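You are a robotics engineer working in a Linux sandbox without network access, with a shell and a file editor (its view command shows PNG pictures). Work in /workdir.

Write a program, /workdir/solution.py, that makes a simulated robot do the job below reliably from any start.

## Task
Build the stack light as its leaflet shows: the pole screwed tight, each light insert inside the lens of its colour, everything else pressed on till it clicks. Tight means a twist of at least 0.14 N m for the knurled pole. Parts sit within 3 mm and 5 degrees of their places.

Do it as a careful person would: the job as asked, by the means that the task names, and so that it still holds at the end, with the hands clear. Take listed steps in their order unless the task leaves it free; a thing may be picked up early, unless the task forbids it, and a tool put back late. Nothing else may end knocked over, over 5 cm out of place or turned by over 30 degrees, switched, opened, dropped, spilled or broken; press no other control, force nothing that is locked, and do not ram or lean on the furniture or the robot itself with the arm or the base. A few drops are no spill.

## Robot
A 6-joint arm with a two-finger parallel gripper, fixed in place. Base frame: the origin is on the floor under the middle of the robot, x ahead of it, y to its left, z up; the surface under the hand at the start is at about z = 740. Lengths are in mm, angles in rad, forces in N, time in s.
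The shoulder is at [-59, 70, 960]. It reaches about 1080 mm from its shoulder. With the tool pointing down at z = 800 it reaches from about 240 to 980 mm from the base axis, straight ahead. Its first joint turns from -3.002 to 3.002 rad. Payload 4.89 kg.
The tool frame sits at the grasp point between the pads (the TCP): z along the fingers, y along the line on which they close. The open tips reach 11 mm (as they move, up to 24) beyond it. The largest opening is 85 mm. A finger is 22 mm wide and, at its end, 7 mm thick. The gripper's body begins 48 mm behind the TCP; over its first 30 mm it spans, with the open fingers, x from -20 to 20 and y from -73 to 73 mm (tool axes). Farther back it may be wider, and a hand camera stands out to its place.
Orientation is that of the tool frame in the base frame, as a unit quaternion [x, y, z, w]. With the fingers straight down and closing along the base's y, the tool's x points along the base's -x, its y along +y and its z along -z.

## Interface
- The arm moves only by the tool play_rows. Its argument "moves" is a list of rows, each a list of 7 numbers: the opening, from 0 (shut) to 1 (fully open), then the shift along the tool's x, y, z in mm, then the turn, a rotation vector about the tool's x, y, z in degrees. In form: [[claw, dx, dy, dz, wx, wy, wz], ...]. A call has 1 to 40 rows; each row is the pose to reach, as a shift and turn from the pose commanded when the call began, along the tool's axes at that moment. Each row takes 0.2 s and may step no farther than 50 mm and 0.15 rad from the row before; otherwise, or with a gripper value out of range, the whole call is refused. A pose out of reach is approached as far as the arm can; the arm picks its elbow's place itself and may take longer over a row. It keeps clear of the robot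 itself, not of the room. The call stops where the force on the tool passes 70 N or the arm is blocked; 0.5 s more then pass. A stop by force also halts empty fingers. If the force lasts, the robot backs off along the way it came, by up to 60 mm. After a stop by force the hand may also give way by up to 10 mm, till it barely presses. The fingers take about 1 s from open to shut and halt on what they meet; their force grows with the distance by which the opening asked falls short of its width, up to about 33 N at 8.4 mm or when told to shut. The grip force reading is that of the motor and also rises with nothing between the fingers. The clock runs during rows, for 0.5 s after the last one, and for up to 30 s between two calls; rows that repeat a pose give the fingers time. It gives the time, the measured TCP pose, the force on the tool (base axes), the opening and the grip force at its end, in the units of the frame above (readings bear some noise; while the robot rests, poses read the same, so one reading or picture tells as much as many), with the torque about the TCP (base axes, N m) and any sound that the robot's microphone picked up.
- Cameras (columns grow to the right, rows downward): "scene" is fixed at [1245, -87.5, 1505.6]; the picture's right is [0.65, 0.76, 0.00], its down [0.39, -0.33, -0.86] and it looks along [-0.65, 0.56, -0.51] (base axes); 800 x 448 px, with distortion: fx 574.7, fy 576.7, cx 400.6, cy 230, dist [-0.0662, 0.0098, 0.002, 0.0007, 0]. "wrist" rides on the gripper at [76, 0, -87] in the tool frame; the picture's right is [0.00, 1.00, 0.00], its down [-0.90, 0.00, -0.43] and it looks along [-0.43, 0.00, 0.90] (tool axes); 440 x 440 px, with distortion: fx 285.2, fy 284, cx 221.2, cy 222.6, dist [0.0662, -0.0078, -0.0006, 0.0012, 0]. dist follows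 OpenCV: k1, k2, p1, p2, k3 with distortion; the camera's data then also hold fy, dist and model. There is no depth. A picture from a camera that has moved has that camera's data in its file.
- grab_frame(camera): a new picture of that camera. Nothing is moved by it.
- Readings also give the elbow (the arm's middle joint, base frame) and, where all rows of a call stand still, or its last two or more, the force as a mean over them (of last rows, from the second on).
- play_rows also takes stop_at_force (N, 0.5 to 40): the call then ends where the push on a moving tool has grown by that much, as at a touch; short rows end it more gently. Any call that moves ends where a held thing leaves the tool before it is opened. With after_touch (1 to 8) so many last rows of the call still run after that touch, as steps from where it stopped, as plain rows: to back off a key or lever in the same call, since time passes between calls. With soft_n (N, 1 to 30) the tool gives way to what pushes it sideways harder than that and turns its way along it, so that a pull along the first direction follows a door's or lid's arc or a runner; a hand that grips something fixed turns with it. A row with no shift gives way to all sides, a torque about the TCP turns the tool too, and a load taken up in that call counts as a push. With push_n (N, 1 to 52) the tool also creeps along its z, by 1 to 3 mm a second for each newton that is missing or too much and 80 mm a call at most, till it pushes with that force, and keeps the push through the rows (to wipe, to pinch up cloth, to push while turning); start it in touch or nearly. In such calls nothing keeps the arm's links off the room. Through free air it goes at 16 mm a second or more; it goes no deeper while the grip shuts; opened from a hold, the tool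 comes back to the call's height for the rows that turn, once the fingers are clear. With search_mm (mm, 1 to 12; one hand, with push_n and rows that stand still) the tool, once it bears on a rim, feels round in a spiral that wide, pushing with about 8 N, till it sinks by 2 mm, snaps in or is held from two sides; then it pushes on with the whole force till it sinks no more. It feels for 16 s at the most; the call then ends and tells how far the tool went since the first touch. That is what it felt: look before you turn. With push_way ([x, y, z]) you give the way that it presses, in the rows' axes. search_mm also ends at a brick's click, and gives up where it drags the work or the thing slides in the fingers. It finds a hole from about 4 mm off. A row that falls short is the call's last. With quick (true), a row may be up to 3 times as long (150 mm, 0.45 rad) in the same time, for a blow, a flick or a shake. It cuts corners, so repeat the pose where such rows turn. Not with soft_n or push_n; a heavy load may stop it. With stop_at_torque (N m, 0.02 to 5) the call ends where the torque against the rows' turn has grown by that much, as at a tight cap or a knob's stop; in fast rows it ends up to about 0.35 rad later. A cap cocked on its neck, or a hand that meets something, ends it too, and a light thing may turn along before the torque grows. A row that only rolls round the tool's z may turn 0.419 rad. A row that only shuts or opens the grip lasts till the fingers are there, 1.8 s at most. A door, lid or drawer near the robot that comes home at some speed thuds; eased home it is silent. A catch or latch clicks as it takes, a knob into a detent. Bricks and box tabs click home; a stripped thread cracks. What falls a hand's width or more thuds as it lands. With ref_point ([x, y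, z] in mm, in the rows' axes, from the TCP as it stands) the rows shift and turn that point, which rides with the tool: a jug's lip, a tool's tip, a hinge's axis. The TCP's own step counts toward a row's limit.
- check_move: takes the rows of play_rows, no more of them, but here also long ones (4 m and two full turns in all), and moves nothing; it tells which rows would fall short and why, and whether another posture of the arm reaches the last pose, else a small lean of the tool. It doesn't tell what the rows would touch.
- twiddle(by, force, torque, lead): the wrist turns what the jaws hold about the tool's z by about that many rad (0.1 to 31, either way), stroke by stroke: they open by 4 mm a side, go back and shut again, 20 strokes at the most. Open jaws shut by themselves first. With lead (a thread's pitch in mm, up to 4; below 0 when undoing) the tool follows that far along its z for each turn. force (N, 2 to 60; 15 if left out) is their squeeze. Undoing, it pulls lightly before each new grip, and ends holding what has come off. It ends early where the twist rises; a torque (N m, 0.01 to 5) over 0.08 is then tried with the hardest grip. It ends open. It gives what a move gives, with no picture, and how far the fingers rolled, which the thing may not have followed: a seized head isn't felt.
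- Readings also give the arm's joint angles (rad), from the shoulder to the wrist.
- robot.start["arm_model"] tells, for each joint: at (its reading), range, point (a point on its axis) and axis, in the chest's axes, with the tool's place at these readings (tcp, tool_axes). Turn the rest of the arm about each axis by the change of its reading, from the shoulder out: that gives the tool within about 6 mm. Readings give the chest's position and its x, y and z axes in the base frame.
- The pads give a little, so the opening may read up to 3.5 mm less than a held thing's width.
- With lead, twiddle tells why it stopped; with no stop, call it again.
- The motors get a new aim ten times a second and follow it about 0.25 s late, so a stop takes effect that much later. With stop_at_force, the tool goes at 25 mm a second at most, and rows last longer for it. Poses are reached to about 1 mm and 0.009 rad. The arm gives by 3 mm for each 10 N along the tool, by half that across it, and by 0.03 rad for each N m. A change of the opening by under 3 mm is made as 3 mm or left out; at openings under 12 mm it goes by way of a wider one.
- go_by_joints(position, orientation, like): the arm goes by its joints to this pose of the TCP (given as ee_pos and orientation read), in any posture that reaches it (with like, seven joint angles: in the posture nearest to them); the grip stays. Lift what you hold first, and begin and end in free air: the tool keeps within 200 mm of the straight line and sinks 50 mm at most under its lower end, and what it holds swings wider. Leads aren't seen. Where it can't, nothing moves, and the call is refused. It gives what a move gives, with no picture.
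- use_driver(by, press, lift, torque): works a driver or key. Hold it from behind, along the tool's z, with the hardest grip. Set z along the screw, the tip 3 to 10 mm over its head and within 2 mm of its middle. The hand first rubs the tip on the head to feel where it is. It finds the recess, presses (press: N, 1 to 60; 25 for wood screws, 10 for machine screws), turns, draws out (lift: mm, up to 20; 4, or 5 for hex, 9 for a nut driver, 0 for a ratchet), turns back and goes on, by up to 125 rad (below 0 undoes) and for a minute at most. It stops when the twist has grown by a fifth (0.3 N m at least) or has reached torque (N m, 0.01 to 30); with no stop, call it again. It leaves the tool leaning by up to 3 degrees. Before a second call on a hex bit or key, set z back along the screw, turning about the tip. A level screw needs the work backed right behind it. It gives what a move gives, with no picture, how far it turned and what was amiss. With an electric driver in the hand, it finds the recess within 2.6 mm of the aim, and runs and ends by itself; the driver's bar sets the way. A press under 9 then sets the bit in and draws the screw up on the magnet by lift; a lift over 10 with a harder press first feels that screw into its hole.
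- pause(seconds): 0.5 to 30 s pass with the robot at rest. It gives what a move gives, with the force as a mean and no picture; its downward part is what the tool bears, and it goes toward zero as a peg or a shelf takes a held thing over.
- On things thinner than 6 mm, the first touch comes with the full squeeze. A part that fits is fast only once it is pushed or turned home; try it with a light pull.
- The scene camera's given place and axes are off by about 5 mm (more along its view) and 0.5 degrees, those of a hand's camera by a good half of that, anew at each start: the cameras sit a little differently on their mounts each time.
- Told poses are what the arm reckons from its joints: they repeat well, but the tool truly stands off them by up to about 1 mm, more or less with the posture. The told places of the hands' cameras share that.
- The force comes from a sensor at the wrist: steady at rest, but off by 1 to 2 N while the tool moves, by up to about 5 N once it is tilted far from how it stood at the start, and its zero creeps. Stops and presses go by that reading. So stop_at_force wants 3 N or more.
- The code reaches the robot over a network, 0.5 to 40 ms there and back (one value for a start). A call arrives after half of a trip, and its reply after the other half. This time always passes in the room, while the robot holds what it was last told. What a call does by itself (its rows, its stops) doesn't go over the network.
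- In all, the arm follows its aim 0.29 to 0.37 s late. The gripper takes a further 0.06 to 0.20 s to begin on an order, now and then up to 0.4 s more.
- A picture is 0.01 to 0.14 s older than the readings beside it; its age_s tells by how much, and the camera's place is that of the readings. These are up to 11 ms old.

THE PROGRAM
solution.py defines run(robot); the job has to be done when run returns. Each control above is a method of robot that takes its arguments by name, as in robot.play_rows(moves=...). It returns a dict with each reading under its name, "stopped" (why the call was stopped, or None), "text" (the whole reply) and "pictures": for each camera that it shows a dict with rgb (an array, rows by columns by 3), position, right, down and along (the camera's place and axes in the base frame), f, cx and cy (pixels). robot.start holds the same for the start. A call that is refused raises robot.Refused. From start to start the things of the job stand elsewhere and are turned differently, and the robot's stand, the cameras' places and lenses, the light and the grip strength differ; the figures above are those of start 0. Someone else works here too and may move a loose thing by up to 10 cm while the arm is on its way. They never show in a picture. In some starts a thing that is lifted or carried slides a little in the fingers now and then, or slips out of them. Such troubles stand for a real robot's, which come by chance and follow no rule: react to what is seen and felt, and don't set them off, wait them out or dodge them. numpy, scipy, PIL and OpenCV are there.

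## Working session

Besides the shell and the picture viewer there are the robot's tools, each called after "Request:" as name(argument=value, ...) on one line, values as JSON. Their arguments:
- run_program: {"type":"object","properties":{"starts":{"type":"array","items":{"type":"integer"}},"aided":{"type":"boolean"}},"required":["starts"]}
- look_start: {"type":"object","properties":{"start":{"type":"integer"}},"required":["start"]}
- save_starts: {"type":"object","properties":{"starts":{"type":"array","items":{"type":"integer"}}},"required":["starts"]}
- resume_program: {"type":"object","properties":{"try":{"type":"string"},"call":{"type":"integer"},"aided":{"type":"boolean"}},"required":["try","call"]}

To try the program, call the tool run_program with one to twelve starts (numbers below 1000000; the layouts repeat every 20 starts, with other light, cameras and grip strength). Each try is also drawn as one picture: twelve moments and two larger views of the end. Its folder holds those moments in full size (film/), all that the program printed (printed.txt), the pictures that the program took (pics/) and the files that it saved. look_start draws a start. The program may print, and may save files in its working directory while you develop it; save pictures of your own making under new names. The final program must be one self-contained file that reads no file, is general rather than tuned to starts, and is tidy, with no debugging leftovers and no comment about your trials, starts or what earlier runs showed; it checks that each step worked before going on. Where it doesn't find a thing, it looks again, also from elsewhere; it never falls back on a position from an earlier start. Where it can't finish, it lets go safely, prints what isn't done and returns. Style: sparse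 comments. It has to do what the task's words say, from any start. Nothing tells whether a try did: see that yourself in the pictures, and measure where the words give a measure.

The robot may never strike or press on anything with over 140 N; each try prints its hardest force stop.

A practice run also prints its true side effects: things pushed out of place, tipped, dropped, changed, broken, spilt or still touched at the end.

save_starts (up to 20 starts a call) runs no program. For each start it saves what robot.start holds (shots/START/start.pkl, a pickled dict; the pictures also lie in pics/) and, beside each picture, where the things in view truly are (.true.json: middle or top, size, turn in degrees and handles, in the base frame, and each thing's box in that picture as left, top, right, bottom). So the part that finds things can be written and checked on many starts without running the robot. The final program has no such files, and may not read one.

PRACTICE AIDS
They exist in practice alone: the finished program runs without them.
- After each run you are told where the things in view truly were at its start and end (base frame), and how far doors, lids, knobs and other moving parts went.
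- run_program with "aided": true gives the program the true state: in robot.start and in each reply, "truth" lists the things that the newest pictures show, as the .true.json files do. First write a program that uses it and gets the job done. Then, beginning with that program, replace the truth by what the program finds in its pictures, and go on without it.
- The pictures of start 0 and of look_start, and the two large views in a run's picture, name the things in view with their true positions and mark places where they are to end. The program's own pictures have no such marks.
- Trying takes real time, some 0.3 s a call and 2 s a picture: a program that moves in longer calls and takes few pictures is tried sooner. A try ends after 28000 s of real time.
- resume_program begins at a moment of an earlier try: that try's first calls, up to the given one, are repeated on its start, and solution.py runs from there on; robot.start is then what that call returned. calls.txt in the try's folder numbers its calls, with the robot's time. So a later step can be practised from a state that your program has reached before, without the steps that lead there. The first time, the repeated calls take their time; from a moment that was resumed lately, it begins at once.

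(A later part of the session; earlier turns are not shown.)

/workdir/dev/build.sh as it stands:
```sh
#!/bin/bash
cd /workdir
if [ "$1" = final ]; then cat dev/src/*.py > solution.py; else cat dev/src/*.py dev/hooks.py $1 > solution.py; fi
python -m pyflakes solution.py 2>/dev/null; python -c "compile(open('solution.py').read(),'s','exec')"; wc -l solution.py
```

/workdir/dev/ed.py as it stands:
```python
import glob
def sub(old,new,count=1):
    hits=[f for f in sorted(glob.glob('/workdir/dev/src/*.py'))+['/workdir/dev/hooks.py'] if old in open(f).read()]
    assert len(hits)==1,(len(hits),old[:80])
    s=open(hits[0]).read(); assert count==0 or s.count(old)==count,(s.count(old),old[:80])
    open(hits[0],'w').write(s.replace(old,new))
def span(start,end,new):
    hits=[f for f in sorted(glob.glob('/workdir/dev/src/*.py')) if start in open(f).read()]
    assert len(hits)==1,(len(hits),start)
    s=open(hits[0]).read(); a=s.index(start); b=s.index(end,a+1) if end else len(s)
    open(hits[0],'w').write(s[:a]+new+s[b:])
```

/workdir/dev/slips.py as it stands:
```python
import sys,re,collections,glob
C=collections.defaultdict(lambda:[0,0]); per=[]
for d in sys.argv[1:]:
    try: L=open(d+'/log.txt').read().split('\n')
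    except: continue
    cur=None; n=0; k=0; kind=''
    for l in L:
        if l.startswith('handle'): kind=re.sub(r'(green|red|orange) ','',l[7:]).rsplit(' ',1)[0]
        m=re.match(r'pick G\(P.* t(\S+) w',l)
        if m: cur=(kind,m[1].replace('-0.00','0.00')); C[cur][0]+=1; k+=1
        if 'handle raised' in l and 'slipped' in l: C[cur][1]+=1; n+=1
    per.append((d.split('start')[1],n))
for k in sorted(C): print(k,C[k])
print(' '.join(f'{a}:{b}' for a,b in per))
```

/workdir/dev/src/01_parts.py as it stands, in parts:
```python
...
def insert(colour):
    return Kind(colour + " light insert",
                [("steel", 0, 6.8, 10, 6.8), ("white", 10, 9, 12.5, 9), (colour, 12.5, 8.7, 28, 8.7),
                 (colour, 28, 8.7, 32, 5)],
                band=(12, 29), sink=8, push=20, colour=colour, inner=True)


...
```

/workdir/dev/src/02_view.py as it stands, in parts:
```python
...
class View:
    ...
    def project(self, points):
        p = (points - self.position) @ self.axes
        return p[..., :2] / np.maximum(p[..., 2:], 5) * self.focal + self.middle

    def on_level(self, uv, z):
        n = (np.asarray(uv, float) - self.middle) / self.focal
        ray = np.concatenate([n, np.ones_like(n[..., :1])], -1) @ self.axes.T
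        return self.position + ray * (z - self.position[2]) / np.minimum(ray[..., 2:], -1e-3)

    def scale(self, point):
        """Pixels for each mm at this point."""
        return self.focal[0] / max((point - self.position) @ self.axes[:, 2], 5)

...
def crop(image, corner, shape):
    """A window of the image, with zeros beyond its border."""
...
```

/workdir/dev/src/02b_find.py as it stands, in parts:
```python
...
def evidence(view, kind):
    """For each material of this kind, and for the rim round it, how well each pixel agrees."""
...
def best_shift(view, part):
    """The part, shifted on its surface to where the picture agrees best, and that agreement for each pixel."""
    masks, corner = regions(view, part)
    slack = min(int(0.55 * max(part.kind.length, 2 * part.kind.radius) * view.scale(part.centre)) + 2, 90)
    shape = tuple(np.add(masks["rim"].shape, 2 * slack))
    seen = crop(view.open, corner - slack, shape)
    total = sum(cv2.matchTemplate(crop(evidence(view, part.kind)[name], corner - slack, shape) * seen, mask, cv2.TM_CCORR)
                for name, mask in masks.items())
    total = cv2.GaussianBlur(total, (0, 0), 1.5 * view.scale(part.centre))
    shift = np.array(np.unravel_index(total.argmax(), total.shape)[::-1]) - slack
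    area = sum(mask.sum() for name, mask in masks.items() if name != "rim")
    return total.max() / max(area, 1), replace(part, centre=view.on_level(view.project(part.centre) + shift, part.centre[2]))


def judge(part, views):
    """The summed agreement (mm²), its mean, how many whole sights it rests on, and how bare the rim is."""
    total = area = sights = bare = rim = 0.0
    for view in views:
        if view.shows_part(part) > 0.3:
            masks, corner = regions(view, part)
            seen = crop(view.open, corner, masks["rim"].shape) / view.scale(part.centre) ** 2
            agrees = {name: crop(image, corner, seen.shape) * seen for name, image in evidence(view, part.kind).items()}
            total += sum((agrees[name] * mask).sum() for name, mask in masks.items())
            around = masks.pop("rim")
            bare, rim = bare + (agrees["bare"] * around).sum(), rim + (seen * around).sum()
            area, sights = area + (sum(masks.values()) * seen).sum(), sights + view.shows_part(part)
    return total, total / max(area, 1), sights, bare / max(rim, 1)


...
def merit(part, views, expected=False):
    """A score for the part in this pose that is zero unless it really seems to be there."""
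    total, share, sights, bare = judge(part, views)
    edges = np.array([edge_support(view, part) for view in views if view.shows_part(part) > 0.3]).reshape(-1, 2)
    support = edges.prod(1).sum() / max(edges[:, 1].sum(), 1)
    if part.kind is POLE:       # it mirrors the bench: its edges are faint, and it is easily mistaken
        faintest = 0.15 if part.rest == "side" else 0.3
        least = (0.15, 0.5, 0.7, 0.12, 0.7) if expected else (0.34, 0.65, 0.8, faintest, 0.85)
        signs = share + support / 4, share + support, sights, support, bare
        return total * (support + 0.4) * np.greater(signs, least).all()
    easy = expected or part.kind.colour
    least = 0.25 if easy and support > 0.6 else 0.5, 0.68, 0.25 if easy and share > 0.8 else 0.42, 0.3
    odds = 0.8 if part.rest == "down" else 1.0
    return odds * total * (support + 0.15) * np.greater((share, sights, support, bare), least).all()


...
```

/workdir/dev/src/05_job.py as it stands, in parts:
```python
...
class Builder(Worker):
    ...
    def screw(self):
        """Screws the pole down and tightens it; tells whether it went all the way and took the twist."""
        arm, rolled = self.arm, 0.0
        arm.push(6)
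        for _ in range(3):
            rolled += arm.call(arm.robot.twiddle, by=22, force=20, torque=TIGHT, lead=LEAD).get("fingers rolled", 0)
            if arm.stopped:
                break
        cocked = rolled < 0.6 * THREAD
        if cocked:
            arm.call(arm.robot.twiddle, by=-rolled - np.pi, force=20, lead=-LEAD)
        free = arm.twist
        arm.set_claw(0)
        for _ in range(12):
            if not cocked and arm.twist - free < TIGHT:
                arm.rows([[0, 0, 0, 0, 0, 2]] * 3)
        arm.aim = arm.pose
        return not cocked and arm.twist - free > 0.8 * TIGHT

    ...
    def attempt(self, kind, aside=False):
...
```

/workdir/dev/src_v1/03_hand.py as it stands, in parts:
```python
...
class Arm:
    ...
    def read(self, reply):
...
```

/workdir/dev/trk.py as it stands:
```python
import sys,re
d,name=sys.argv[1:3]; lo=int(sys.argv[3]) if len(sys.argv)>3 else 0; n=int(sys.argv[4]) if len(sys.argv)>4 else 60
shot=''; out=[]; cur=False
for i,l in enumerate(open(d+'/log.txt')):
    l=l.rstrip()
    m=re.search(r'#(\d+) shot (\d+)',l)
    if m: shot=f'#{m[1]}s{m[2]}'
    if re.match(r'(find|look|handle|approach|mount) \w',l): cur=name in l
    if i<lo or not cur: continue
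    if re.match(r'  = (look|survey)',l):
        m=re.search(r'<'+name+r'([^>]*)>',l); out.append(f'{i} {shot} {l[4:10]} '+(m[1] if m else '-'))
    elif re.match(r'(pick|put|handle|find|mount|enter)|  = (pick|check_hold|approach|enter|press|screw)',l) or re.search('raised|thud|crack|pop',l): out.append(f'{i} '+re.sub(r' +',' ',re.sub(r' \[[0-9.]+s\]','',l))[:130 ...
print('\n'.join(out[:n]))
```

View /workdir/view/a.png

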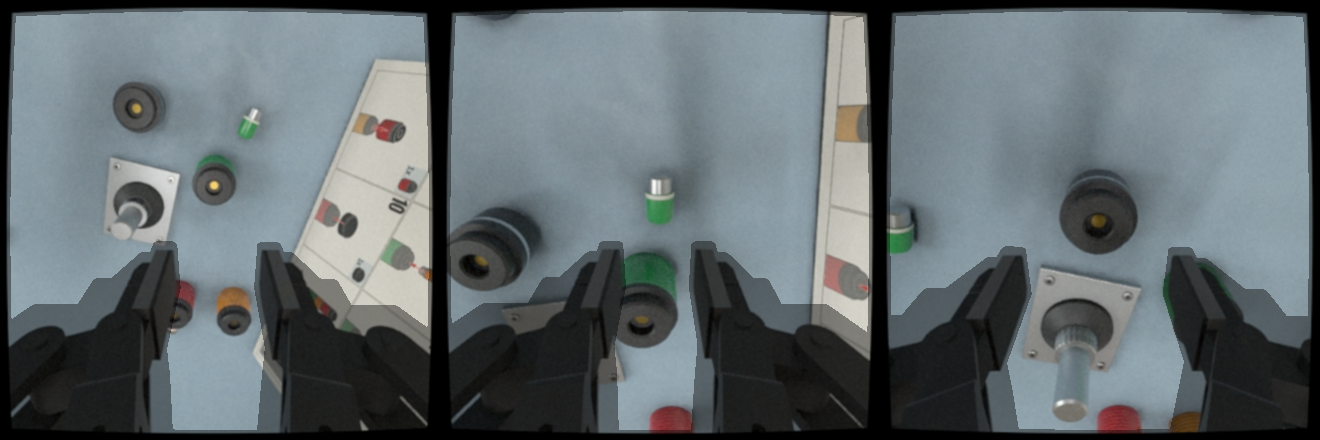

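```bash
cd /workdir; cat > /tmp/e.py <<'E'
import sys; sys.path.insert(0,'dev')
from ed import *
sub('''    least = 0.25 if easy and support > 0.6 else 0.5, 0.68, 0.25 if easy and share > 0.8 else 0.42, 0.3
''','''    whole = 0.9 if part.kind.inner and not expected else 0.68      # a glimpse of a lens looks like its insert
    least = 0.25 if easy and support > 0.6 else 0.5, whole, 0.25 if easy and share > 0.8 else 0.42, 0.3
''')
E
python /tmp/e.py; cat runs/024_start72/printed.txt; python dev/trk.py runs/024_start72 "top cover" 0 200 | cut -c1-150 | head -90
```

```text
Trying again: the knurled pole slipped out of the fingers.
DROP knurled pole [ -6. -38. 129.]
Trying again: the knurled pole slipped out of the fingers.
DROP terminal base [  1.   1. 138.]
Trying again: the terminal base slipped out of the fingers.
DROP green light insert [ -6.   6. 215.]
Trying again: the green light insert slipped out of the fingers.
DROP green lens [ -3.   0. 196.]
Trying again: the green lens slipped out of the fingers.
Trying again: there is no clear way.
Trying again: there is no clear way.
DROP red light insert [-38.  -5. 270.]
Trying again: the red light insert slipped out of the fingers.
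DROP red lens [ 33.   2. 286.]
Trying again: the red lens slipped out of the fingers.
Trying again: the red lens slipped out of the fingers.
DROP top cover [ -4.  -9. 294.]
Trying again: the top cover slipped out of the fingers.
Trying again: the top cover slipped out of the fingers.
Trying again: the top cover slipped out of the fingers.
Trying again: the top cover slipped out of the fingers.
Trying again: the top cover slipped out of the fingers.
Trying again: the top cover slipped out of the fingers.
calls 875 shots 100 time 1698.6 cpu 101
1179 handle top cover False
1188 #658s75 look <  up [302.9 500.7 748.5] h0 err [-0.1  0.7  0.5] tilt 0
1189  = approach (G(P[302.9 500.7 764.5] h-15 t0.00 w46 c-0.3), None, None) 
1190 pick G(P[302.9 500.7 764.5] h-15 t0.00 w46 c-0.3)
1196  = pick [ 0.1 0. 15.9] upright 0.1 err [-0.3 0.6 -0.1] tilt 0
1197 mount top cover
1202  #666 rows1 t 1288.5 p [ 466.3 666.8 1033.7] F [-1.4 0.4 -0.1] M [-0.06, -0.16, -0.01] w 54.9 0.0 {'heard': 'thud'}
1205  mount raised Setback('the top cover slipped out of the fingers')
1206  handle raised Setback('the top cover slipped out of the fingers')
1207 handle top cover False
1217 find top cover
1222 #677s76 look   -
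1229 #683s77 look <  down [574.8 627.1 748.5] h0 err [1.8 0.1 3.5] tilt 180
1235 #687s78 look <  down [575.6 625.8 748.5] h0 err [ 2.6 -1.2  3.5] tilt 180
1236  = approach (G(P[579.3 623.6 766.5] h-210 t-0.57 w46 c1.1), P[547.5 530.3 767.3] h-15 t1.00, side) 
1237 pick G(P[579.3 623.6 766.5] h-210 t-0.57 w46 c1.1)
1243  = pick [ 6.2 0. 17.9] upright 147.4 err [ 1.8 -1. -0. ] tilt 179
1244 put P[547.5 530.3 767.3] h-15 t1.00 side
1249  = check_hold V [ 3.9 -0. 19.4] upright 147.4 err [ 0. 0.3 -1. ] tilt 90
1251 #695s79 look   -
1260 handle top cover False
1268 #705s80 look <  side [530.2 534.6 763. ] h165 err [ 1.2 -0.4  0. ] tilt 90
1269  = approach (G(P[511.8 539.6 769.4] h-195 t0.85 w46 c0.8), P[504. 536.6 767.6] h-15 t-0.72, up) 
1270 pick G(P[511.8 539.6 769.4] h-195 t0.85 w46 c0.8)
1277  pick raised Setback('the top cover slipped out of the fingers')
1278  handle raised Setback('the top cover slipped out of the fingers')
1279 handle top cover False
1281 find top cover
1286 #714s81 look <  down [471.4 554.2 748.5] h0 err [1.4 0.2 3.5] tilt 180
1292 #718s82 look <  down [472.  552.8 748.5] h0 err [ 2.  -1.2  3.5] tilt 180
1293  = approach (G(P[475.7 550.6 766.5] h-210 t-0.57 w46 c1.1), P[485.7 526.1 767.3] h-30 t1.00, side) 
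1294 pick G(P[475.7 550.6 766.5] h-210 t-0.57 w46 c1.1)
1301  pick raised Setback('the top cover slipped out of the fingers')
1302  handle raised Setback('the top cover slipped out of the fingers')
1303 handle top cover False
1305 find top cover
1309 #726s83 look <  down [490.3 543.7 748.5] h0 err [ 1.3 -0.3  3.5] tilt 180
1318 #733s84 look <  down [488.3 544.2 748.5] h0 err [-0.7  0.2  3.5] tilt 180
1319  = approach (G(P[479.6 546.5 764.7] h-195 t0.85 w46 c0.6), P[454. 535.1 772. ] h0 t-0.72, side) 
1320 pick G(P[479.6 546.5 764.7] h-195 t0.85 w46 c0.6)
1326  = pick [-6.4 0. 17.3] upright -131.2 err [-0.7 -0.1 -0.6] tilt 175
1327 put P[454. 535.1 772. ] h0 t-0.72 side
1332  put raised Setback('the top cover slipped out of the fingers')
1333  handle raised Setback('the top cover slipped out of the fingers')
1334 handle top cover False
1336 find top cover
1340 #744s85 look <  down [477.2 557.8 748.5] h0 err [-0.8 -0.2  3.5] tilt 180
1346 #748s86 look <  down [479.1 557.4 748.5] h0 err [ 1.1 -0.6  3.5] tilt 180
1347  = approach (G(P[485.5 551. 764.7] h-45 t0.85 w46 c0.6), P[504.1 527. 772. ] h-210 t-0.72, side) 
1348 pick G(P[485.5 551. 764.7] h-45 t0.85 w46 c0.6)
1354  = pick [-6.6 0. 17.2] upright -131.3 err [ 0.2 0.1 -2. ] tilt 174
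1355 put P[504.1 527. 772. ] h-210 t-0.72 side
1359  put raised Setback('the top cover slipped out of the fingers')
1360  handle raised Setback('the top cover slipped out of the fingers')
1361 handle top cover False
1363 find top cover
1367 #758s87 look <  down [460.  556.4 748.5] h0 err [ 1.  -0.6  3.5] tilt 180
1373 #762s88 look <  down [460.9 555.4 748.5] h0 err [ 1.9 -1.6  3.5] tilt 180
1374  = approach (G(P[464.6 553.2 766.5] h-210 t-0.57 w46 c1.1), P[482.9 522.3 767.3] h-45 t1.00, side) 
1375 pick G(P[464.6 553.2 766.5] h-210 t-0.57 w46 c1.1)
1381  = pick [ 6.1 0. 17.4] upright 147.0 err [ 2.1 -1.4 -1.7] tilt 178
1382 put P[482.9 522.3 767.3] h-45 t1.00 side
1387  = check_hold V [-0.4 0. 21.5] upright 147.0 err [-0.9 1.1 -4.9] tilt 88
1389 #770s89 look   -
1398 handle top cover False
1405 #779s90 look <  down [446.8 559.4 748.5] h0 err [-2.2  3.4  3.5] tilt 180
1411 #784s91 look <  down [450.2 555.2 748.5] h0 err [ 1.2 -0.8  3.5] tilt 180
1412  = approach (G(P[456.6 548.8 764.7] h-45 t0.85 w46 c0.6), P[461.6 523.7 772. ] h-225 t-0.72, side) 
1413 pick G(P[456.6 548.8 764.7] h-45 t0.85 w46 c0.6)
1419  = pick [-6.8 0. 18. ] upright -131.4 err [ 1.1 -0.8 0.2] tilt 178
1420 put P[461.6 523.7 772. ] h-225 t-0.72 side
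1425  = check_hold V [-6.8 0. 18. ] upright -131.4 err [-0.3 0.4 0.8] tilt 91
1427 #792s92 look   -
1436 handle top cover False
1444 #802s93 look <  side [447.5 531.9 763. ] h139 err [ 0.5 -0.1  0. ] tilt 90
1445  = approach (G(P[435.1 542.9 774.5] h-41 t-0.57 w46 c1.4), P[440.2 540.9 765.1] h-210 t1.00, up) 
1446 pick G(P[435.1 542.9 774.5] h-41 t-0.57 w46 c1.4)
1452  = pick [-7.7 0. 17.9] upright 57.5 err [ 0.6 0.5 -0. ] tilt 90
1453 put P[440.2 540.9 765.1] h-210 t1.00 up
1459  put raised Setback('the top cover slipped out of the fingers')
1460  handle raised Setback('the top cover slipped out of the fingers')
1461 handle top cover False
1463 find top cover
1467 #814s94 look <  down [497.1 524.2 748.5] h0 err [ 1.1 -0.8  3.5] tilt 180
1474 #819s95 look <  down [495.9 525.6 748.5] h0 err [-0.1  0.6  3.5] tilt 180
1475  = approach (G(P[488.1 530.2 764.7] h-210 t0.85 w46 c0.6), P[474.5 539.2 772. ] h-15 t-0.72, side) 
1476 pick G(P[488.1 530.2 764.7] h-210 t0.85 w46 c0.6)
1482  = pick [-7. 0. 18.] upright -131.3 err [-0.3 0.6 0.4] tilt 178
1483 put P[474.5 539.2 772. ] h-15 t-0.72 side
1489  = check_hold V [-7. 0. 18.] upright -131.3 err [ 0.4 -0.3 0.6] tilt 92
```

```bash
cd /workdir; for r in 1270,1278 1294,1302 1320,1333 1348,1360 1446,1460; do sed -n ${r}p runs/024_start72/log.txt | grep -v miss | cut -c1-200; echo; done; python dev/slips.py runs/019_* runs/02[0-2]_* | grep -i "cover"
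```

```text
  = approach (G(P[511.8 539.6 769.4] h-195 t0.85 w46 c0.8), P[504.  536.6 767.6] h-15 t-0.72, up)  [1.5s]
pick G(P[511.8 539.6 769.4] h-195 t0.85 w46 c0.8)
   #706 rows2  t 1366.6 p [489.5 546.2 820.8] F [-0.6  1.5  1.1] M [-0.11, 0.04, -0.07] w 60.1 0.0  
   #707 rows14 {'stop_at_force': 5} t 1370.0 p [511.9 539.5 769.6] F [0.2 1.3 1.2] M [-0.08, 0.13, -0.09] w 60.1 0.1  
   #708 rows1  t 1371.9 p [511.9 539.5 769.6] F [-0.1  1.4  1.1] M [-0.07, 0.12, -0.06] w 46.0 33.8  
   #709 rows7  t 1373.5 p [511.5 539.5 839.8] F [-0.1  1.8  0.4] M [-0.18, 0.02, -0.14] w 21.6 1.5 stopped in row 6: the held thing left the tool; the commanded pose is  {'stopped in row 6': 'the held
   #710 rows4  t 1374.9 p [511.8 539.4 879.8] F [-0.8  1.7  0.2] M [-0.16, -0.08, -0.11] w 0.0 22.5  
   pick raised Setback('the top cover slipped out of the fingers')

  = approach (G(P[475.7 550.6 766.5] h-210 t-0.57 w46 c1.1), P[485.7 526.1 767.3] h-30 t1.00, side)  [2.4s]
pick G(P[475.7 550.6 766.5] h-210 t-0.57 w46 c1.1)
   #719 rows2  t 1388.7 p [490.  542.7 820.7] F [-2.2 -0.7 -0.4] M [0.17, -0.26, -0.16] w 60.3 0.1  
   #720 rows14 {'stop_at_force': 5} t 1392.1 p [475.3 550.7 766.8] F [-1.8 -1.3 -0.8] M [0.25, -0.19, -0.19] w 60.3 0.1  
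   #721 rows1  t 1394.1 p [475.4 550.7 767. ] F [-1.9 -0.8 -0.6] M [0.16, -0.18, -0.15] w 46.8 34.8  
   #722 rows7  t 1396.1 p [476.  551.  841.3] F [-2.  -0.3 -1.7] M [0.15, -0.13, -0.16] w 29.9 0.3 stopped in row 7: the held thing left the tool; the commanded pose is  {'stopped in row 7': 'the held
   #723 rows4  t 1397.5 p [475.7 550.9 881.2] F [-2.4 -0.3 -1.2] M [0.12, -0.23, -0.14] w 0.0 25.5  
   pick raised Setback('the top cover slipped out of the fingers')

  = approach (G(P[479.6 546.5 764.7] h-195 t0.85 w46 c0.6), P[454.  535.1 772. ] h0 t-0.72, side)  [2.4s]
pick G(P[479.6 546.5 764.7] h-195 t0.85 w46 c0.6)
   #734 rows2  t 1414.2 p [457.1 552.2 815.8] F [-0.7  1.8  0.7] M [-0.16, -0.02, -0.11] w 60.3 0.1  
   #735 rows14 {'stop_at_force': 5} t 1417.7 p [479.8 546.1 764.5] F [-0.8  1.9  1.1] M [-0.17, 0.01, -0.11] w 60.3 0.1  
   #736 rows1  t 1419.5 p [479.7 546.1 764.7] F [-0.8  1.9  1.1] M [-0.2, -0.02, -0.13] w 45.5 34.2  
   #737 rows7  t 1421.5 p [479.8 546.3 839.6] F [-0.9  1.8  0.1] M [-0.17, -0.08, -0.13] w 45.5 34.3  
  = pick  [-6.4  0.  17.3] upright -131.2 err [-0.7 -0.1 -0.6] tilt 175 [0.0s]
put P[454.  535.1 772. ] h0 t-0.72 side
   #738 rows3  t 1422.9 p [479.8 546.2 850. ] F [-0.3  1.9  0.1] M [-0.19, -0.03, -0.15] w 45.5 34.3  
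   #739 rows15  t 1426.5 p [305.9 572.5 850.4] F [-1.3  0.3 -0.9] M [-0.02, -0.21, -0.02] w 45.5 34.3  
   #740 rows16  t 1429.9 p [446.3 540.9 843.2] F [-1.1  1.5  0.1] M [-0.2, -0.13, -0.13] w 0.8 1.3 stopped in row 14: the held thing left the tool; the commanded pose is {'stopped in row 14': 'the hel
   #741 rows4  t 1431.3 p [446.4 540.8 883.2] F [-1.4  1.7 -0.1] M [-0.19, -0.17, -0.16] w 0.0 20.7  
   put raised Setback('the top cover slipped out of the fingers')

  = approach (G(P[485.5 551.  764.7] h-45 t0.85 w46 c0.6), P[504.1 527.  772. ] h-210 t-0.72, side)  [3.3s]
pick G(P[485.5 551.  764.7] h-45 t0.85 w46 c0.6)
   #749 rows2  t 1444.6 p [502.  534.7 815.7] F [-2.8 -1.6 -1.3] M [0.32, -0.25, -0.37] w 60.1 0.0  
   #750 rows14 {'stop_at_force': 5} t 1448.0 p [484.7 550.9 764.2] F [-2.1 -1.3 -1. ] M [0.27, -0.18, -0.3] w 60.1 0.1  
   #751 rows1  t 1450.0 p [484.5 550.7 764.8] F [-2.5 -1.1 -0.9] M [0.24, -0.24, -0.34] w 46.3 34.1  
   #752 rows7  t 1452.1 p [485.3 551.1 840.3] F [-2.6 -0.8 -1.3] M [0.22, -0.23, -0.34] w 46.3 33.9  
  = pick  [-6.6  0.  17.2] upright -131.3 err [ 0.2  0.1 -2. ] tilt 174 [0.0s]
put P[504.1 527.  772. ] h-210 t-0.72 side
   #753 rows20  t 1456.7 p [499.5 534.8 843.3] F [-2.4 -0.1 -1.4] M [0.12, -0.2, -0.19] w 46.3 34.0  
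   #754 rows9  t 1458.7 p [503.7 528.  845.9] F [-2.4 -0.4 -1.2] M [0.16, -0.2, -0.2] w 12.0 1.9 stopped in row 7: the held thing left the tool; the commanded pose is  {'stopped in row 7': 'the held t
   #755 rows4  t 1460.1 p [503.5 527.9 886.2] F [-2.8 -0.8 -1.2] M [0.2, -0.27, -0.26] w 0.0 28.3  
   put raised Setback('the top cover slipped out of the fingers')

  = approach (G(P[435.1 542.9 774.5] h-41 t-0.57 w46 c1.4), P[440.2 540.9 765.1] h-210 t1.00, up)  [1.5s]
pick G(P[435.1 542.9 774.5] h-41 t-0.57 w46 c1.4)
   #803 rows3  t 1555.8 p [423.1 552.7 828.3] F [-1.1  1.4  0.1] M [-0.16, -0.11, 0.04] w 60.1 0.0  
   #804 rows14 {'stop_at_force': 5} t 1559.2 p [435.7 542.7 774. ] F [-0.7  1.7  0.1] M [-0.21, -0.06, -0.02] w 60.1 0.1  
   #805 rows1  t 1561.3 p [435.7 542.8 774. ] F [-0.9  1.9  0.1] M [-0.24, -0.11, 0.0] w 45.5 34.5  
   #806 rows7  t 1563.3 p [434.6 543.2 850. ] F [-0.9  1.5 -0.4] M [-0.18, -0.11, 0.01] w 45.5 34.3  
  = pick  [-7.7  0.  17.9] upright 57.5 err [ 0.6  0.5 -0. ] tilt 90 [0.0s]
put P[440.2 540.9 765.1] h-210 t1.00 up
   #807 rows7  t 1566.2 p [336.9 629.6 850. ] F [-1.8  1.3 -1.1] M [-0.15, -0.26, -0.02] w 45.5 34.1  
   #808 rows20  t 1570.8 p [284.2 639.5 848.9] F [-1.7  1.  -1.1] M [-0.11, -0.24, -0.01] w 45.5 34.4  
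   #809 rows9  t 1573.3 p [264.3 642.6 849.9] F [-1.3  1.4 -1.4] M [-0.16, -0.16, -0.01] w 45.5 34.5  
   #810 rows10  t 1576.1 p [440.4 540.8 850. ] F [-0.7  2.2  0.7] M [-0.15, 0.0, -0.1] w 28.1 1.3 stopped in row 10: the held thing left the tool; the commanded pose is {'stopped in row 10': 'the held
   #811 rows4  t 1577.5 p [440.6 540.6 889.7] F [-0.6  2.3  0.2] M [-0.18, -0.05, -0.12] w 0.0 28.5  
   put raised Setback('the top cover slipped out of the fingers')

('top cover', '-0.57') [6, 0]
('top cover', '0.00') [23, 0]
('top cover', '0.30') [1, 0]
('top cover', '0.85') [9, 1]
```

```bash
cd /workdir; python - <<'E'
import sys; sys.path.insert(0,'dev')
from ed import *
sub('''        for _ in range(12):
            self.attempt(kind)''','''        for _ in range(25):
            self.attempt(kind)''')
E
awk 'length>120{print FILENAME": "FNR": "$0}' dev/src/*.py; cat > /tmp/u.py <<'E'
import re,glob,collections
s=''.join(open(f).read() for f in sorted(glob.glob('/workdir/dev/src/*.py')))
W=collections.Counter(re.findall(r'[A-Za-z_]\w*',s))
for n in set(re.findall(r'(?:def|class) (\w+)',s))|set(re.findall(r'^([A-Z_]+)\b',s,re.M))|set(re.findall(r'self\.(\w+)',s)):
    if W[n]<2: print('unused',n)
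E
python /tmp/u.py
```

```text
dev/src/02b_find.py: 40:     total = sum(cv2.matchTemplate(crop(evidence(view, part.kind)[name], corner - slack, shape) * seen, mask, cv2.TM_CCORR)
dev/src/02b_find.py: 45:     return total.max() / max(area, 1), replace(part, centre=view.on_level(view.project(part.centre) + shift, part.centre[2]))
unused __getitem__
```

```bash
cd /workdir; python - <<'E'
import sys; sys.path.insert(0,'dev')
from ed import *
span('    seen = crop(view.open, corner - slack, shape)','def judge(','''    seen, agrees = crop(view.open, corner - slack, shape), evidence(view, part.kind)
    total = sum(cv2.matchTemplate(crop(agrees[name], corner - slack, shape) * seen, mask, cv2.TM_CCORR)
                for name, mask in masks.items())
    total = cv2.GaussianBlur(total, (0, 0), 1.5 * view.scale(part.centre))
    shift = np.array(np.unravel_index(total.argmax(), total.shape)[::-1]) - slack
    area = sum(mask.sum() for name, mask in masks.items() if name != "rim")
    centre = view.on_level(view.project(part.centre) + shift, part.centre[2])
    return total.max() / max(area, 1), replace(part, centre=centre)


''')
E
dev/build.sh; cp -r dev/src dev/src_v2
```

```text
1765 solution.py
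```

Request:
run_program(starts=[100,101,102,103,104,105,106,107,108,109,110,111], aided=false)

```text
start 100: the program ran to its end; ended at 1009 s after 502 calls; force stops 0; side effects: none; picture: runs/025_start100/film.png
truly, at the start (base frame, mm): knurled pole middle [760.0, 685.0, 754.0], turned 10.0 degrees; black terminal base middle [266.0, 656.0, 761.0], turned 46.0 degrees; green light insert middle [340.0, 556.0, 749.0], turned -8.0 degrees; green lens middle [394.0, 740.0, 766.0], turned -91.0 degrees; orange light insert middle [595.0, 667.0, 749.0], turned -85.0 degrees; orange lens middle [140.0, 553.0, 766.0], turned 113.0 degrees; red light insert middle [493.0, 646.0, 749.0], turned 48.0 degrees; red lens middle [470.0, 773.0, 766.0], turned 62.0 degrees; black top cover middle [411.0, 483.0, 748.0], turned 98.0 degrees; black thumb nut middle [62.0, 595.0, 747.0], turned -90.0 degrees; red suction cup middle [10.0, 675.0, 755.0], turned -90.0 degrees; brass cup holder middle [0.0, 620.0, 763.0], turned -90.0 degrees; brass cup holder middle [0.0, 565.0, 763.0], turned -90.0 degrees; red suction cup middle [-55.0, 675.0, 755.0], turned -90.0 degrees; brass cup holder middle [-60.0, 620.0, 763.0], turned -90.0 degrees; brass cup holder middle [-60.0, 565.0, 763.0], turned -90.0 degrees
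truly, at the end (base frame, mm): knurled pole middle [420.0, 625.0, 788.0], turned 2.0 degrees; black terminal base middle [420.0, 625.0, 825.0], turned 31.0 degrees; green lens middle [420.0, 625.0, 862.0], turned -91.0 degrees; orange lens middle [420.0, 625.0, 904.0], turned 97.0 degrees; red lens middle [420.0, 625.0, 947.0], turned 65.0 degrees; black top cover middle [420.0, 625.0, 971.0], turned 114.0 degrees
Trying again: the green light insert slipped out of the fingers.
Trying again: the orange light insert slipped out of the fingers.
Trying again: the red light insert slipped out of the fingers.
Trying again: the red light insert slipped out of the fingers.
Trying again: the red lens slipped out of the fingers.
calls 502 shots 63 time 1008.7 cpu 48

start 101: the program ran to its end; ended at 860 s after 430 calls; force stops 0; side effects: none; picture: runs/025_start101/film.png
truly, at the start (base frame, mm): knurled pole middle [549.0, 677.0, 754.0], turned -150.0 degrees; black terminal base middle [463.0, 584.0, 761.0], turned 120.0 degrees; green light insert middle [201.0, 599.0, 749.0], turned 37.0 degrees; green lens middle [334.0, 507.0, 766.0], turned -149.0 degrees; orange light insert middle [535.0, 521.0, 749.0], turned 138.0 degrees; orange lens middle [466.0, 671.0, 766.0], turned 95.0 degrees; red light insert middle [219.0, 681.0, 749.0], turned 105.0 degrees; red lens middle [368.0, 756.0, 766.0], turned 143.0 degrees; black top cover middle [317.0, 432.0, 748.0], turned 8.0 degrees; brass cup holder middle [-50.0, 565.0, 763.0], turned -90.0 degrees; black thumb nut middle [12.0, 595.0, 747.0], turned -90.0 degrees; brass cup holder middle [-50.0, 620.0, 763.0], turned -90.0 degrees; brass cup holder middle [-110.0, 565.0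, 763.0], turned -90.0 degrees; red suction cup middle [-40.0, 675.0, 755.0], turned -90.0 degrees; brass cup holder middle [-110.0, 620.0, 763.0], turned -90.0 degrees; red suction cup middle [-105.0, 675.0, 755.0], turned -90.0 degrees
truly, at the end (base frame, mm): knurled pole middle [370.0, 625.0, 788.0], turned 41.0 degrees; black terminal base middle [370.0, 625.0, 825.0], turned 136.0 degrees; green lens middle [370.0, 625.0, 862.0], turned -149.0 degrees; orange lens middle [370.0, 625.0, 904.0], turned 94.0 degrees; red lens middle [370.0, 625.0, 946.0], turned 142.0 degrees; black top cover middle [370.0, 625.0, 971.0], turned 23.0 degrees
Trying again: the knurled pole slipped out of the fingers.
Trying again: the fingers did not get the green light insert.
Trying again: the orange light insert slipped out of the fingers.
calls 430 shots 51 time 859.9 cpu 42

start 102: the program ran to its end; ended at 652 s after 330 calls; force stops 0; side effects: none; picture: runs/025_start102/film.png
truly, at the start (base frame, mm): knurled pole middle [732.0, 458.0, 754.0], turned -172.0 degrees; black terminal base middle [319.0, 470.0, 761.0], turned 0.0 degrees; green light insert middle [347.0, 585.0, 749.0], turned 143.0 degrees; green lens middle [600.0, 648.0, 766.0], turned 135.0 degrees; orange light insert middle [669.0, 733.0, 749.0], turned 120.0 degrees; orange lens middle [486.0, 742.0, 766.0], turned 151.0 degrees; red light insert middle [172.0, 524.0, 749.0], turned -89.0 degrees; red lens middle [379.0, 731.0, 766.0], turned -87.0 degrees; black top cover middle [260.0, 617.0, 748.0], turned -39.0 degrees
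truly, at the end (base frame, mm): knurled pole middle [470.0, 625.0, 788.0], turned -60.0 degrees; black terminal base middle [470.0, 625.0, 825.0], turned 0.0 degrees; green lens middle [470.0, 625.0, 862.0], turned 135.0 degrees; orange lens middle [470.0, 625.0, 904.0], turned 151.0 degrees; red lens middle [470.0, 625.0, 946.0], turned -102.0 degrees; black top cover middle [470.0, 625.0, 971.0], turned -54.0 degrees
calls 330 shots 39 time 651.5 cpu 25

start 103: the program ran to its end; ended at 783 s after 400 calls; force stops 0; side effects: none; picture: runs/025_start103/film.png
truly, at the start (base frame, mm): knurled pole middle [491.0, 674.0, 754.0], turned -134.0 degrees; black terminal base middle [272.0, 715.0, 761.0], turned 154.0 degrees; green light insert middle [421.0, 694.0, 749.0], turned 92.0 degrees; green lens middle [607.0, 536.0, 766.0], turned 62.0 degrees; orange light insert middle [443.0, 471.0, 749.0], turned -150.0 degrees; orange lens middle [443.0, 593.0, 766.0], turned 16.0 degrees; red light insert middle [570.0, 748.0, 749.0], turned -29.0 degrees; red lens middle [137.0, 561.0, 766.0], turned -2.0 degrees; black top cover middle [36.0, 743.0, 748.0], turned -168.0 degrees; black thumb nut middle [-38.0, 545.0, 747.0], turned -90.0 degrees; brass cup holder middle [-100.0, 515.0, 763.0], turned -90.0 degrees; brass cup holder middle [-100.0, 570.0, 763.0], turned -90.0 degrees; red suction cup middle [-90.0, 625.0, 755.0], turned -90.0 degrees; brass cup holder middle [-160.0, 515.0, 763.0], turned -90.0 degrees; brass cup holder middle [-160.0, 570.0, 763.0], turned -90.0 degrees; red suction cup middle [-155.0, 625.0, 755.0], turned -90.0 degrees
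truly, at the end (base frame, mm): knurled pole middle [320.0, 575.0, 788.0], turned 35.0 degrees; black terminal base middle [320.0, 575.0, 825.0], turned 138.0 degrees; green lens middle [320.0, 575.0, 862.0], turned 77.0 degrees; orange lens middle [320.0, 575.0, 904.0], turned 31.0 degrees; red lens middle [320.0, 575.0, 946.0], turned -17.0 degrees; black top cover middle [320.0, 575.0, 971.0], turned 161.0 degrees
Trying again: the knurled pole slipped out of the fingers.
Trying again: the knurled pole slipped out of the fingers.
Trying again: the red light insert slipped out of the fingers.
calls 400 shots 49 time 782.9 cpu 33

start 104: the program ran to its end; ended at 725 s after 357 calls; force stops 0; side effects: none; picture: runs/025_start104/film.png
truly, at the start (base frame, mm): knurled pole middle [279.0, 589.0, 754.0], turned 36.0 degrees; black terminal base middle [-50.0, 803.0, 761.0], turned -139.0 degrees; green light insert middle [374.0, 822.0, 749.0], turned -68.0 degrees; green lens middle [524.0, 528.0, 766.0], turned 31.0 degrees; orange light insert middle [155.0, 823.0, 749.0], turned -17.0 degrees; orange lens middle [283.0, 854.0, 766.0], turned -131.0 degrees; red light insert middle [177.0, 892.0, 749.0], turned -59.0 degrees; red lens middle [475.0, 662.0, 766.0], turned 15.0 degrees; black top cover middle [40.0, 811.0, 748.0], turned 44.0 degrees; black thumb nut middle [-88.0, 695.0, 747.0], turned -90.0 degrees; brass cup holder middle [-150.0, 665.0, 763.0], turned -90.0 degrees; brass cup holder middle [-150.0, 720.0, 763.0], turned -90.0 degrees; brass cup holder middle [-210.0, 665.0, 763.0], turned -90.0 degrees
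truly, at the end (base frame, mm): knurled pole middle [270.0, 725.0, 788.0], turned 93.0 degrees; black terminal base middle [270.0, 725.0, 825.0], turned -168.0 degrees; green lens middle [270.0, 725.0, 862.0], turned 61.0 degrees; orange lens middle [270.0, 725.0, 904.0], turned -131.0 degrees; red lens middle [270.0, 725.0, 947.0], turned 30.0 degrees; black top cover middle [270.0, 725.0, 971.0], turned 30.0 degrees
calls 357 shots 43 time 725.0 cpu 31

start 105: the program ran to its end; ended at 821 s after 422 calls; force stops 0; side effects: none; picture: runs/025_start105/film.png
truly, at the start (base frame, mm): knurled pole middle [674.0, 701.0, 754.0], turned 87.0 degrees; black terminal base middle [370.0, 689.0, 761.0], turned -59.0 degrees; green light insert middle [302.0, 547.0, 749.0], turned -131.0 degrees; green lens middle [515.0, 532.0, 766.0], turned 118.0 degrees; orange light insert middle [436.0, 614.0, 749.0], turned 57.0 degrees; orange lens middle [238.0, 595.0, 766.0], turned 103.0 degrees; red light insert middle [80.0, 740.0, 749.0], turned -12.0 degrees; red lens middle [342.0, 477.0, 766.0], turned -16.0 degrees; black top cover middle [190.0, 695.0, 748.0], turned 170.0 degrees; black thumb nut middle [12.0, 545.0, 747.0], turned -90.0 degrees; red suction cup middle [-40.0, 625.0, 755.0], turned -90.0 degrees
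truly, at the end (base frame, mm): knurled pole middle [370.0, 575.0, 788.0], turned -15.0 degrees; black terminal base middle [370.0, 575.0, 825.0], turned -59.0 degrees; green lens middle [370.0, 575.0, 862.0], turned 133.0 degrees; orange lens middle [370.0, 575.0, 904.0], turned 87.0 degrees; red lens middle [370.0, 575.0, 946.0], turned -16.0 degrees; black top cover middle [370.0, 575.0, 971.0], turned -175.0 degrees
calls 422 shots 51 time 820.9 cpu 42

start 106: the program ran to its end; ended at 906 s after 456 calls; force stops 0; side effects: none; picture: runs/025_start106/film.png
truly, at the start (base frame, mm): knurled pole middle [580.0, 718.0, 754.0], turned 162.0 degrees; black terminal base middle [230.0, 537.0, 761.0], turned -106.0 degrees; green light insert middle [222.0, 731.0, 749.0], turned -24.0 degrees; green lens middle [434.0, 760.0, 766.0], turned -16.0 degrees; orange light insert middle [606.0, 617.0, 749.0], turned 149.0 degrees; orange lens middle [173.0, 619.0, 766.0], turned -45.0 degrees; red light insert middle [297.0, 529.0, 749.0], turned 103.0 degrees; red lens middle [465.0, 630.0, 766.0], turned 180.0 degrees; black top cover middle [92.0, 653.0, 748.0], turned -132.0 degrees; brass cup holder middle [-160.0, 620.0, 763.0], turned -90.0 degrees; brass cup holder middle [-160.0, 565.0, 763.0], turned -90.0 degrees; red suction cup middle [-155.0, 675.0, 755.0], turned -90.0 degrees; brass cup holder middle [-100.0, 620.0, 763.0], turned -90.0 degrees; brass cup holder middle [-100.0, 565.0, 763.0], turned -90.0 degrees; red suction cup middle [-90.0, 675.0, 755.0], turned -90.0 degrees; red suction cup middle [-190.0, 735.0, 755.0], turned -90.0 degrees
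truly, at the end (base frame, mm): knurled pole middle [320.0, 625.0, 788.0], turned -59.0 degrees; black terminal base middle [320.0, 625.0, 825.0], turned -106.0 degrees; green lens middle [320.0, 625.0, 862.0], turned -16.0 degrees; orange lens middle [320.0, 625.0, 904.0], turned 12.0 degrees; red lens middle [320.0, 625.0, 946.0], turned -98.0 degrees; black top cover middle [320.0, 625.0, 971.0], turned -147.0 degrees
Trying again: the orange lens slipped out of the fingers.
Trying again: the red lens slipped out of the fingers.
calls 456 shots 58 time 906.1 cpu 40

start 107: the program ran to its end; ended at 800 s after 401 calls; force stops 0; side effects: none; picture: runs/025_start107/film.png
truly, at the start (base frame, mm): knurled pole middle [171.0, 758.0, 754.0], turned -22.0 degrees; black terminal base middle [336.0, 859.0, 761.0], turned -57.0 degrees; green light insert middle [82.0, 787.0, 749.0], turned -57.0 degrees; green lens middle [622.0, 693.0, 766.0], turned -68.0 degrees; orange light insert middle [636.0, 853.0, 749.0], turned -39.0 degrees; orange lens middle [254.0, 814.0, 766.0], turned 174.0 degrees; red light insert middle [4.0, 650.0, 749.0], turned 12.0 degrees; red lens middle [436.0, 811.0, 766.0], turned 61.0 degrees; black top cover middle [149.0, 585.0, 748.0], turned -64.0 degrees; brass cup holder middle [-160.0, 665.0, 763.0], turned -90.0 degrees; brass cup holder middle [-100.0, 665.0, 763.0], turned -90.0 degrees; brass cup holder middle [-160.0, 720.0, 763.0], turned -90.0 degrees; brass cup holder middle [-100.0, 720.0, 763.0], turned -90.0 degrees; black thumb nut middle [-38.0, 695.0, 747.0], turned -90.0 degrees; red suction cup middle [-155.0, 775.0, 755.0], turned -90.0 degrees; red suction cup middle [-90.0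, 775.0, 755.0], turned -90.0 degrees
truly, at the end (base frame, mm): knurled pole middle [320.0, 725.0, 788.0], turned -29.0 degrees; black terminal base middle [320.0, 725.0, 825.0], turned -57.0 degrees; green lens middle [320.0, 725.0, 862.0], turned -53.0 degrees; orange lens middle [320.0, 725.0, 904.0], turned 174.0 degrees; red lens middle [320.0, 725.0, 947.0], turned 61.0 degrees; black top cover middle [320.0, 725.0, 971.0], turned -79.0 degrees
calls 401 shots 48 time 800.5 cpu 35

start 108: the program ran to its end; ended at 816 s after 410 calls; force stops 0; side effects: none; picture: runs/025_start108/film.png
truly, at the start (base frame, mm): knurled pole middle [455.0, 552.0, 754.0], turned -30.0 degrees; black terminal base middle [40.0, 787.0, 761.0], turned -111.0 degrees; green light insert middle [359.0, 544.0, 749.0], turned -175.0 degrees; green lens middle [533.0, 800.0, 766.0], turned -86.0 degrees; orange light insert middle [363.0, 788.0, 749.0], turned -57.0 degrees; orange lens middle [461.0, 764.0, 766.0], turned 137.0 degrees; red light insert middle [263.0, 712.0, 749.0], turned 89.0 degrees; red lens middle [287.0, 823.0, 766.0], turned 60.0 degrees; black top cover middle [180.0, 742.0, 748.0], turned -144.0 degrees
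truly, at the end (base frame, mm): knurled pole middle [370.0, 675.0, 788.0], turned 11.0 degrees; black terminal base middle [370.0, 675.0, 825.0], turned -141.0 degrees; green lens middle [370.0, 675.0, 862.0], turned -30.0 degrees; orange lens middle [370.0, 675.0, 904.0], turned 137.0 degrees; red lens middle [370.0, 675.0, 947.0], turned 46.0 degrees; black top cover middle [370.0, 675.0, 971.0], turned -158.0 degrees
Trying again: the knurled pole slipped out of the fingers.
Trying again: the green lens slipped out of the fingers.
calls 410 shots 49 time 816.2 cpu 37

start 109: the program ran to its end; ended at 723 s after 366 calls; force stops 0; side effects: none; picture: runs/025_start109/film.png
truly, at the start (base frame, mm): knurled pole middle [505.0, 646.0, 754.0], turned 171.0 degrees; black terminal base middle [295.0, 485.0, 761.0], turned -24.0 degrees; green light insert middle [405.0, 731.0, 749.0], turned -139.0 degrees; green lens middle [385.0, 432.0, 766.0], turned 27.0 degrees; orange light insert middle [709.0, 471.0, 749.0], turned -141.0 degrees; orange lens middle [606.0, 516.0, 766.0], turned -22.0 degrees; red light insert middle [794.0, 379.0, 749.0], turned 108.0 degrees; red lens middle [365.0, 531.0, 766.0], turned 17.0 degrees; black top cover middle [241.0, 594.0, 748.0], turned -122.0 degrees
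truly, at the end (base frame, mm): knurled pole middle [491.0, 534.0, 788.0], turned 151.0 degrees; black terminal base middle [491.0, 534.0, 825.0], turned -39.0 degrees; green lens middle [492.0, 534.0, 862.0], turned 27.0 degrees; orange lens middle [492.0, 534.0, 904.0], turned -22.0 degrees; red lens middle [492.0, 534.0, 946.0], turned 2.0 degrees; black top cover middle [492.0, 534.0, 971.0], turned -138.0 degrees
!! 235 {'the tool went since the first touch': [-0.4, -1.8, 0.2], 'heard': 'pop', 'stopped in row
calls 366 shots 43 time 723.1 cpu 29

start 110: the program ran to its end; ended at 803 s after 409 calls; force stops 0; side effects: none; picture: runs/025_start110/film.png
truly, at the start (base frame, mm): knurled pole middle [456.0, 578.0, 754.0], turned 164.0 degrees; black terminal base middle [209.0, 664.0, 761.0], turned 145.0 degrees; green light insert middle [197.0, 775.0, 749.0], turned 170.0 degrees; green lens middle [262.0, 754.0, 766.0], turned 68.0 degrees; orange light insert middle [406.0, 497.0, 749.0], turned 143.0 degrees; orange lens middle [436.0, 824.0, 766.0], turned 174.0 degrees; red light insert middle [494.0, 749.0, 749.0], turned 5.0 degrees; red lens middle [448.0, 692.0, 766.0], turned 151.0 degrees; black top cover middle [64.0, 709.0, 748.0], turned 164.0 degrees; black thumb nut middle [-38.0, 645.0, 747.0], turned -90.0 degrees; brass cup holder middle [-100.0, 615.0, 763.0], turned -90.0 degrees; brass cup holder middle [-100.0, 670.0, 763.0], turned -90.0 degrees; brass cup holder middle [-160.0, 615.0, 763.0], turned -90.0 degrees
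truly, at the end (base frame, mm): knurled pole middle [320.0, 675.0, 788.0], turned -166.0 degrees; black terminal base middle [320.0, 675.0, 825.0], turned 130.0 degrees; green lens middle [320.0, 675.0, 862.0], turned 68.0 degrees; orange lens middle [320.0, 675.0, 904.0], turned 128.0 degrees; red lens middle [320.0, 675.0, 946.0], turned 151.0 degrees; black top cover middle [320.0, 675.0, 971.0], turned 144.0 degrees
Trying again: the green light insert slipped out of the fingers.
!! 398 {'the tool went since the first touch': [1.7, 1.3, 0.5], 'heard': 'pop', 'stopped in row 8
calls 409 shots 47 time 802.7 cpu 35

start 111: the program ran to its end; ended at 800 s after 414 calls; force stops 0; side effects: none; picture: runs/025_start111/film.png
truly, at the start (base frame, mm): knurled pole middle [722.0, -628.0, 754.0], turned -77.0 degrees; black terminal base middle [563.0, -114.0, 761.0], turned 165.0 degrees; green light insert middle [359.0, -71.0, 749.0], turned 19.0 degrees; green lens middle [559.0, -416.0, 766.0], turned -131.0 degrees; orange light insert middle [675.0, -338.0, 749.0], turned -60.0 degrees; orange lens middle [708.0, -132.0, 766.0], turned 17.0 degrees; red light insert middle [649.0, -164.0, 749.0], turned -82.0 degrees; red lens middle [659.0, -540.0, 766.0], turned 60.0 degrees; black top cover middle [605.0, -37.0, 748.0], turned 18.0 degrees; red suction cup middle [625.0, 90.0, 755.0], turned 180.0 degrees; brass cup holder middle [570.0, 100.0, 763.0], turned -180.0 degrees; red suction cup middle [625.0, 155.0, 755.0], turned 180.0 degrees; black thumb nut middle [545.0, 38.0, 747.0], turned 180.0 degrees; brass cup holder middle [570.0, 160.0, 763.0], turned -180.0 degrees; brass cup holder middle [515.0, 100.0, 763.0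], turned -180.0 degrees; red suction cup middle [685.0, 190.0, 755.0], turned 180.0 degrees
truly, at the end (base frame, mm): knurled pole middle [575.0, -320.0, 788.0], turned 47.0 degrees; black terminal base middle [575.0, -320.0, 825.0], turned 150.0 degrees; green lens middle [575.0, -320.0, 862.0], turned -131.0 degrees; orange lens middle [575.0, -320.0, 904.0], turned -11.0 degrees; red lens middle [575.0, -320.0, 947.0], turned 60.0 degrees; black top cover middle [575.0, -320.0, 971.0], turned -10.0 degrees
Trying again: the knurled pole slipped out of the fingers.
Trying again: the green light insert slipped out of the fingers.
calls 414 shots 50 time 799.9 cpu 38
```

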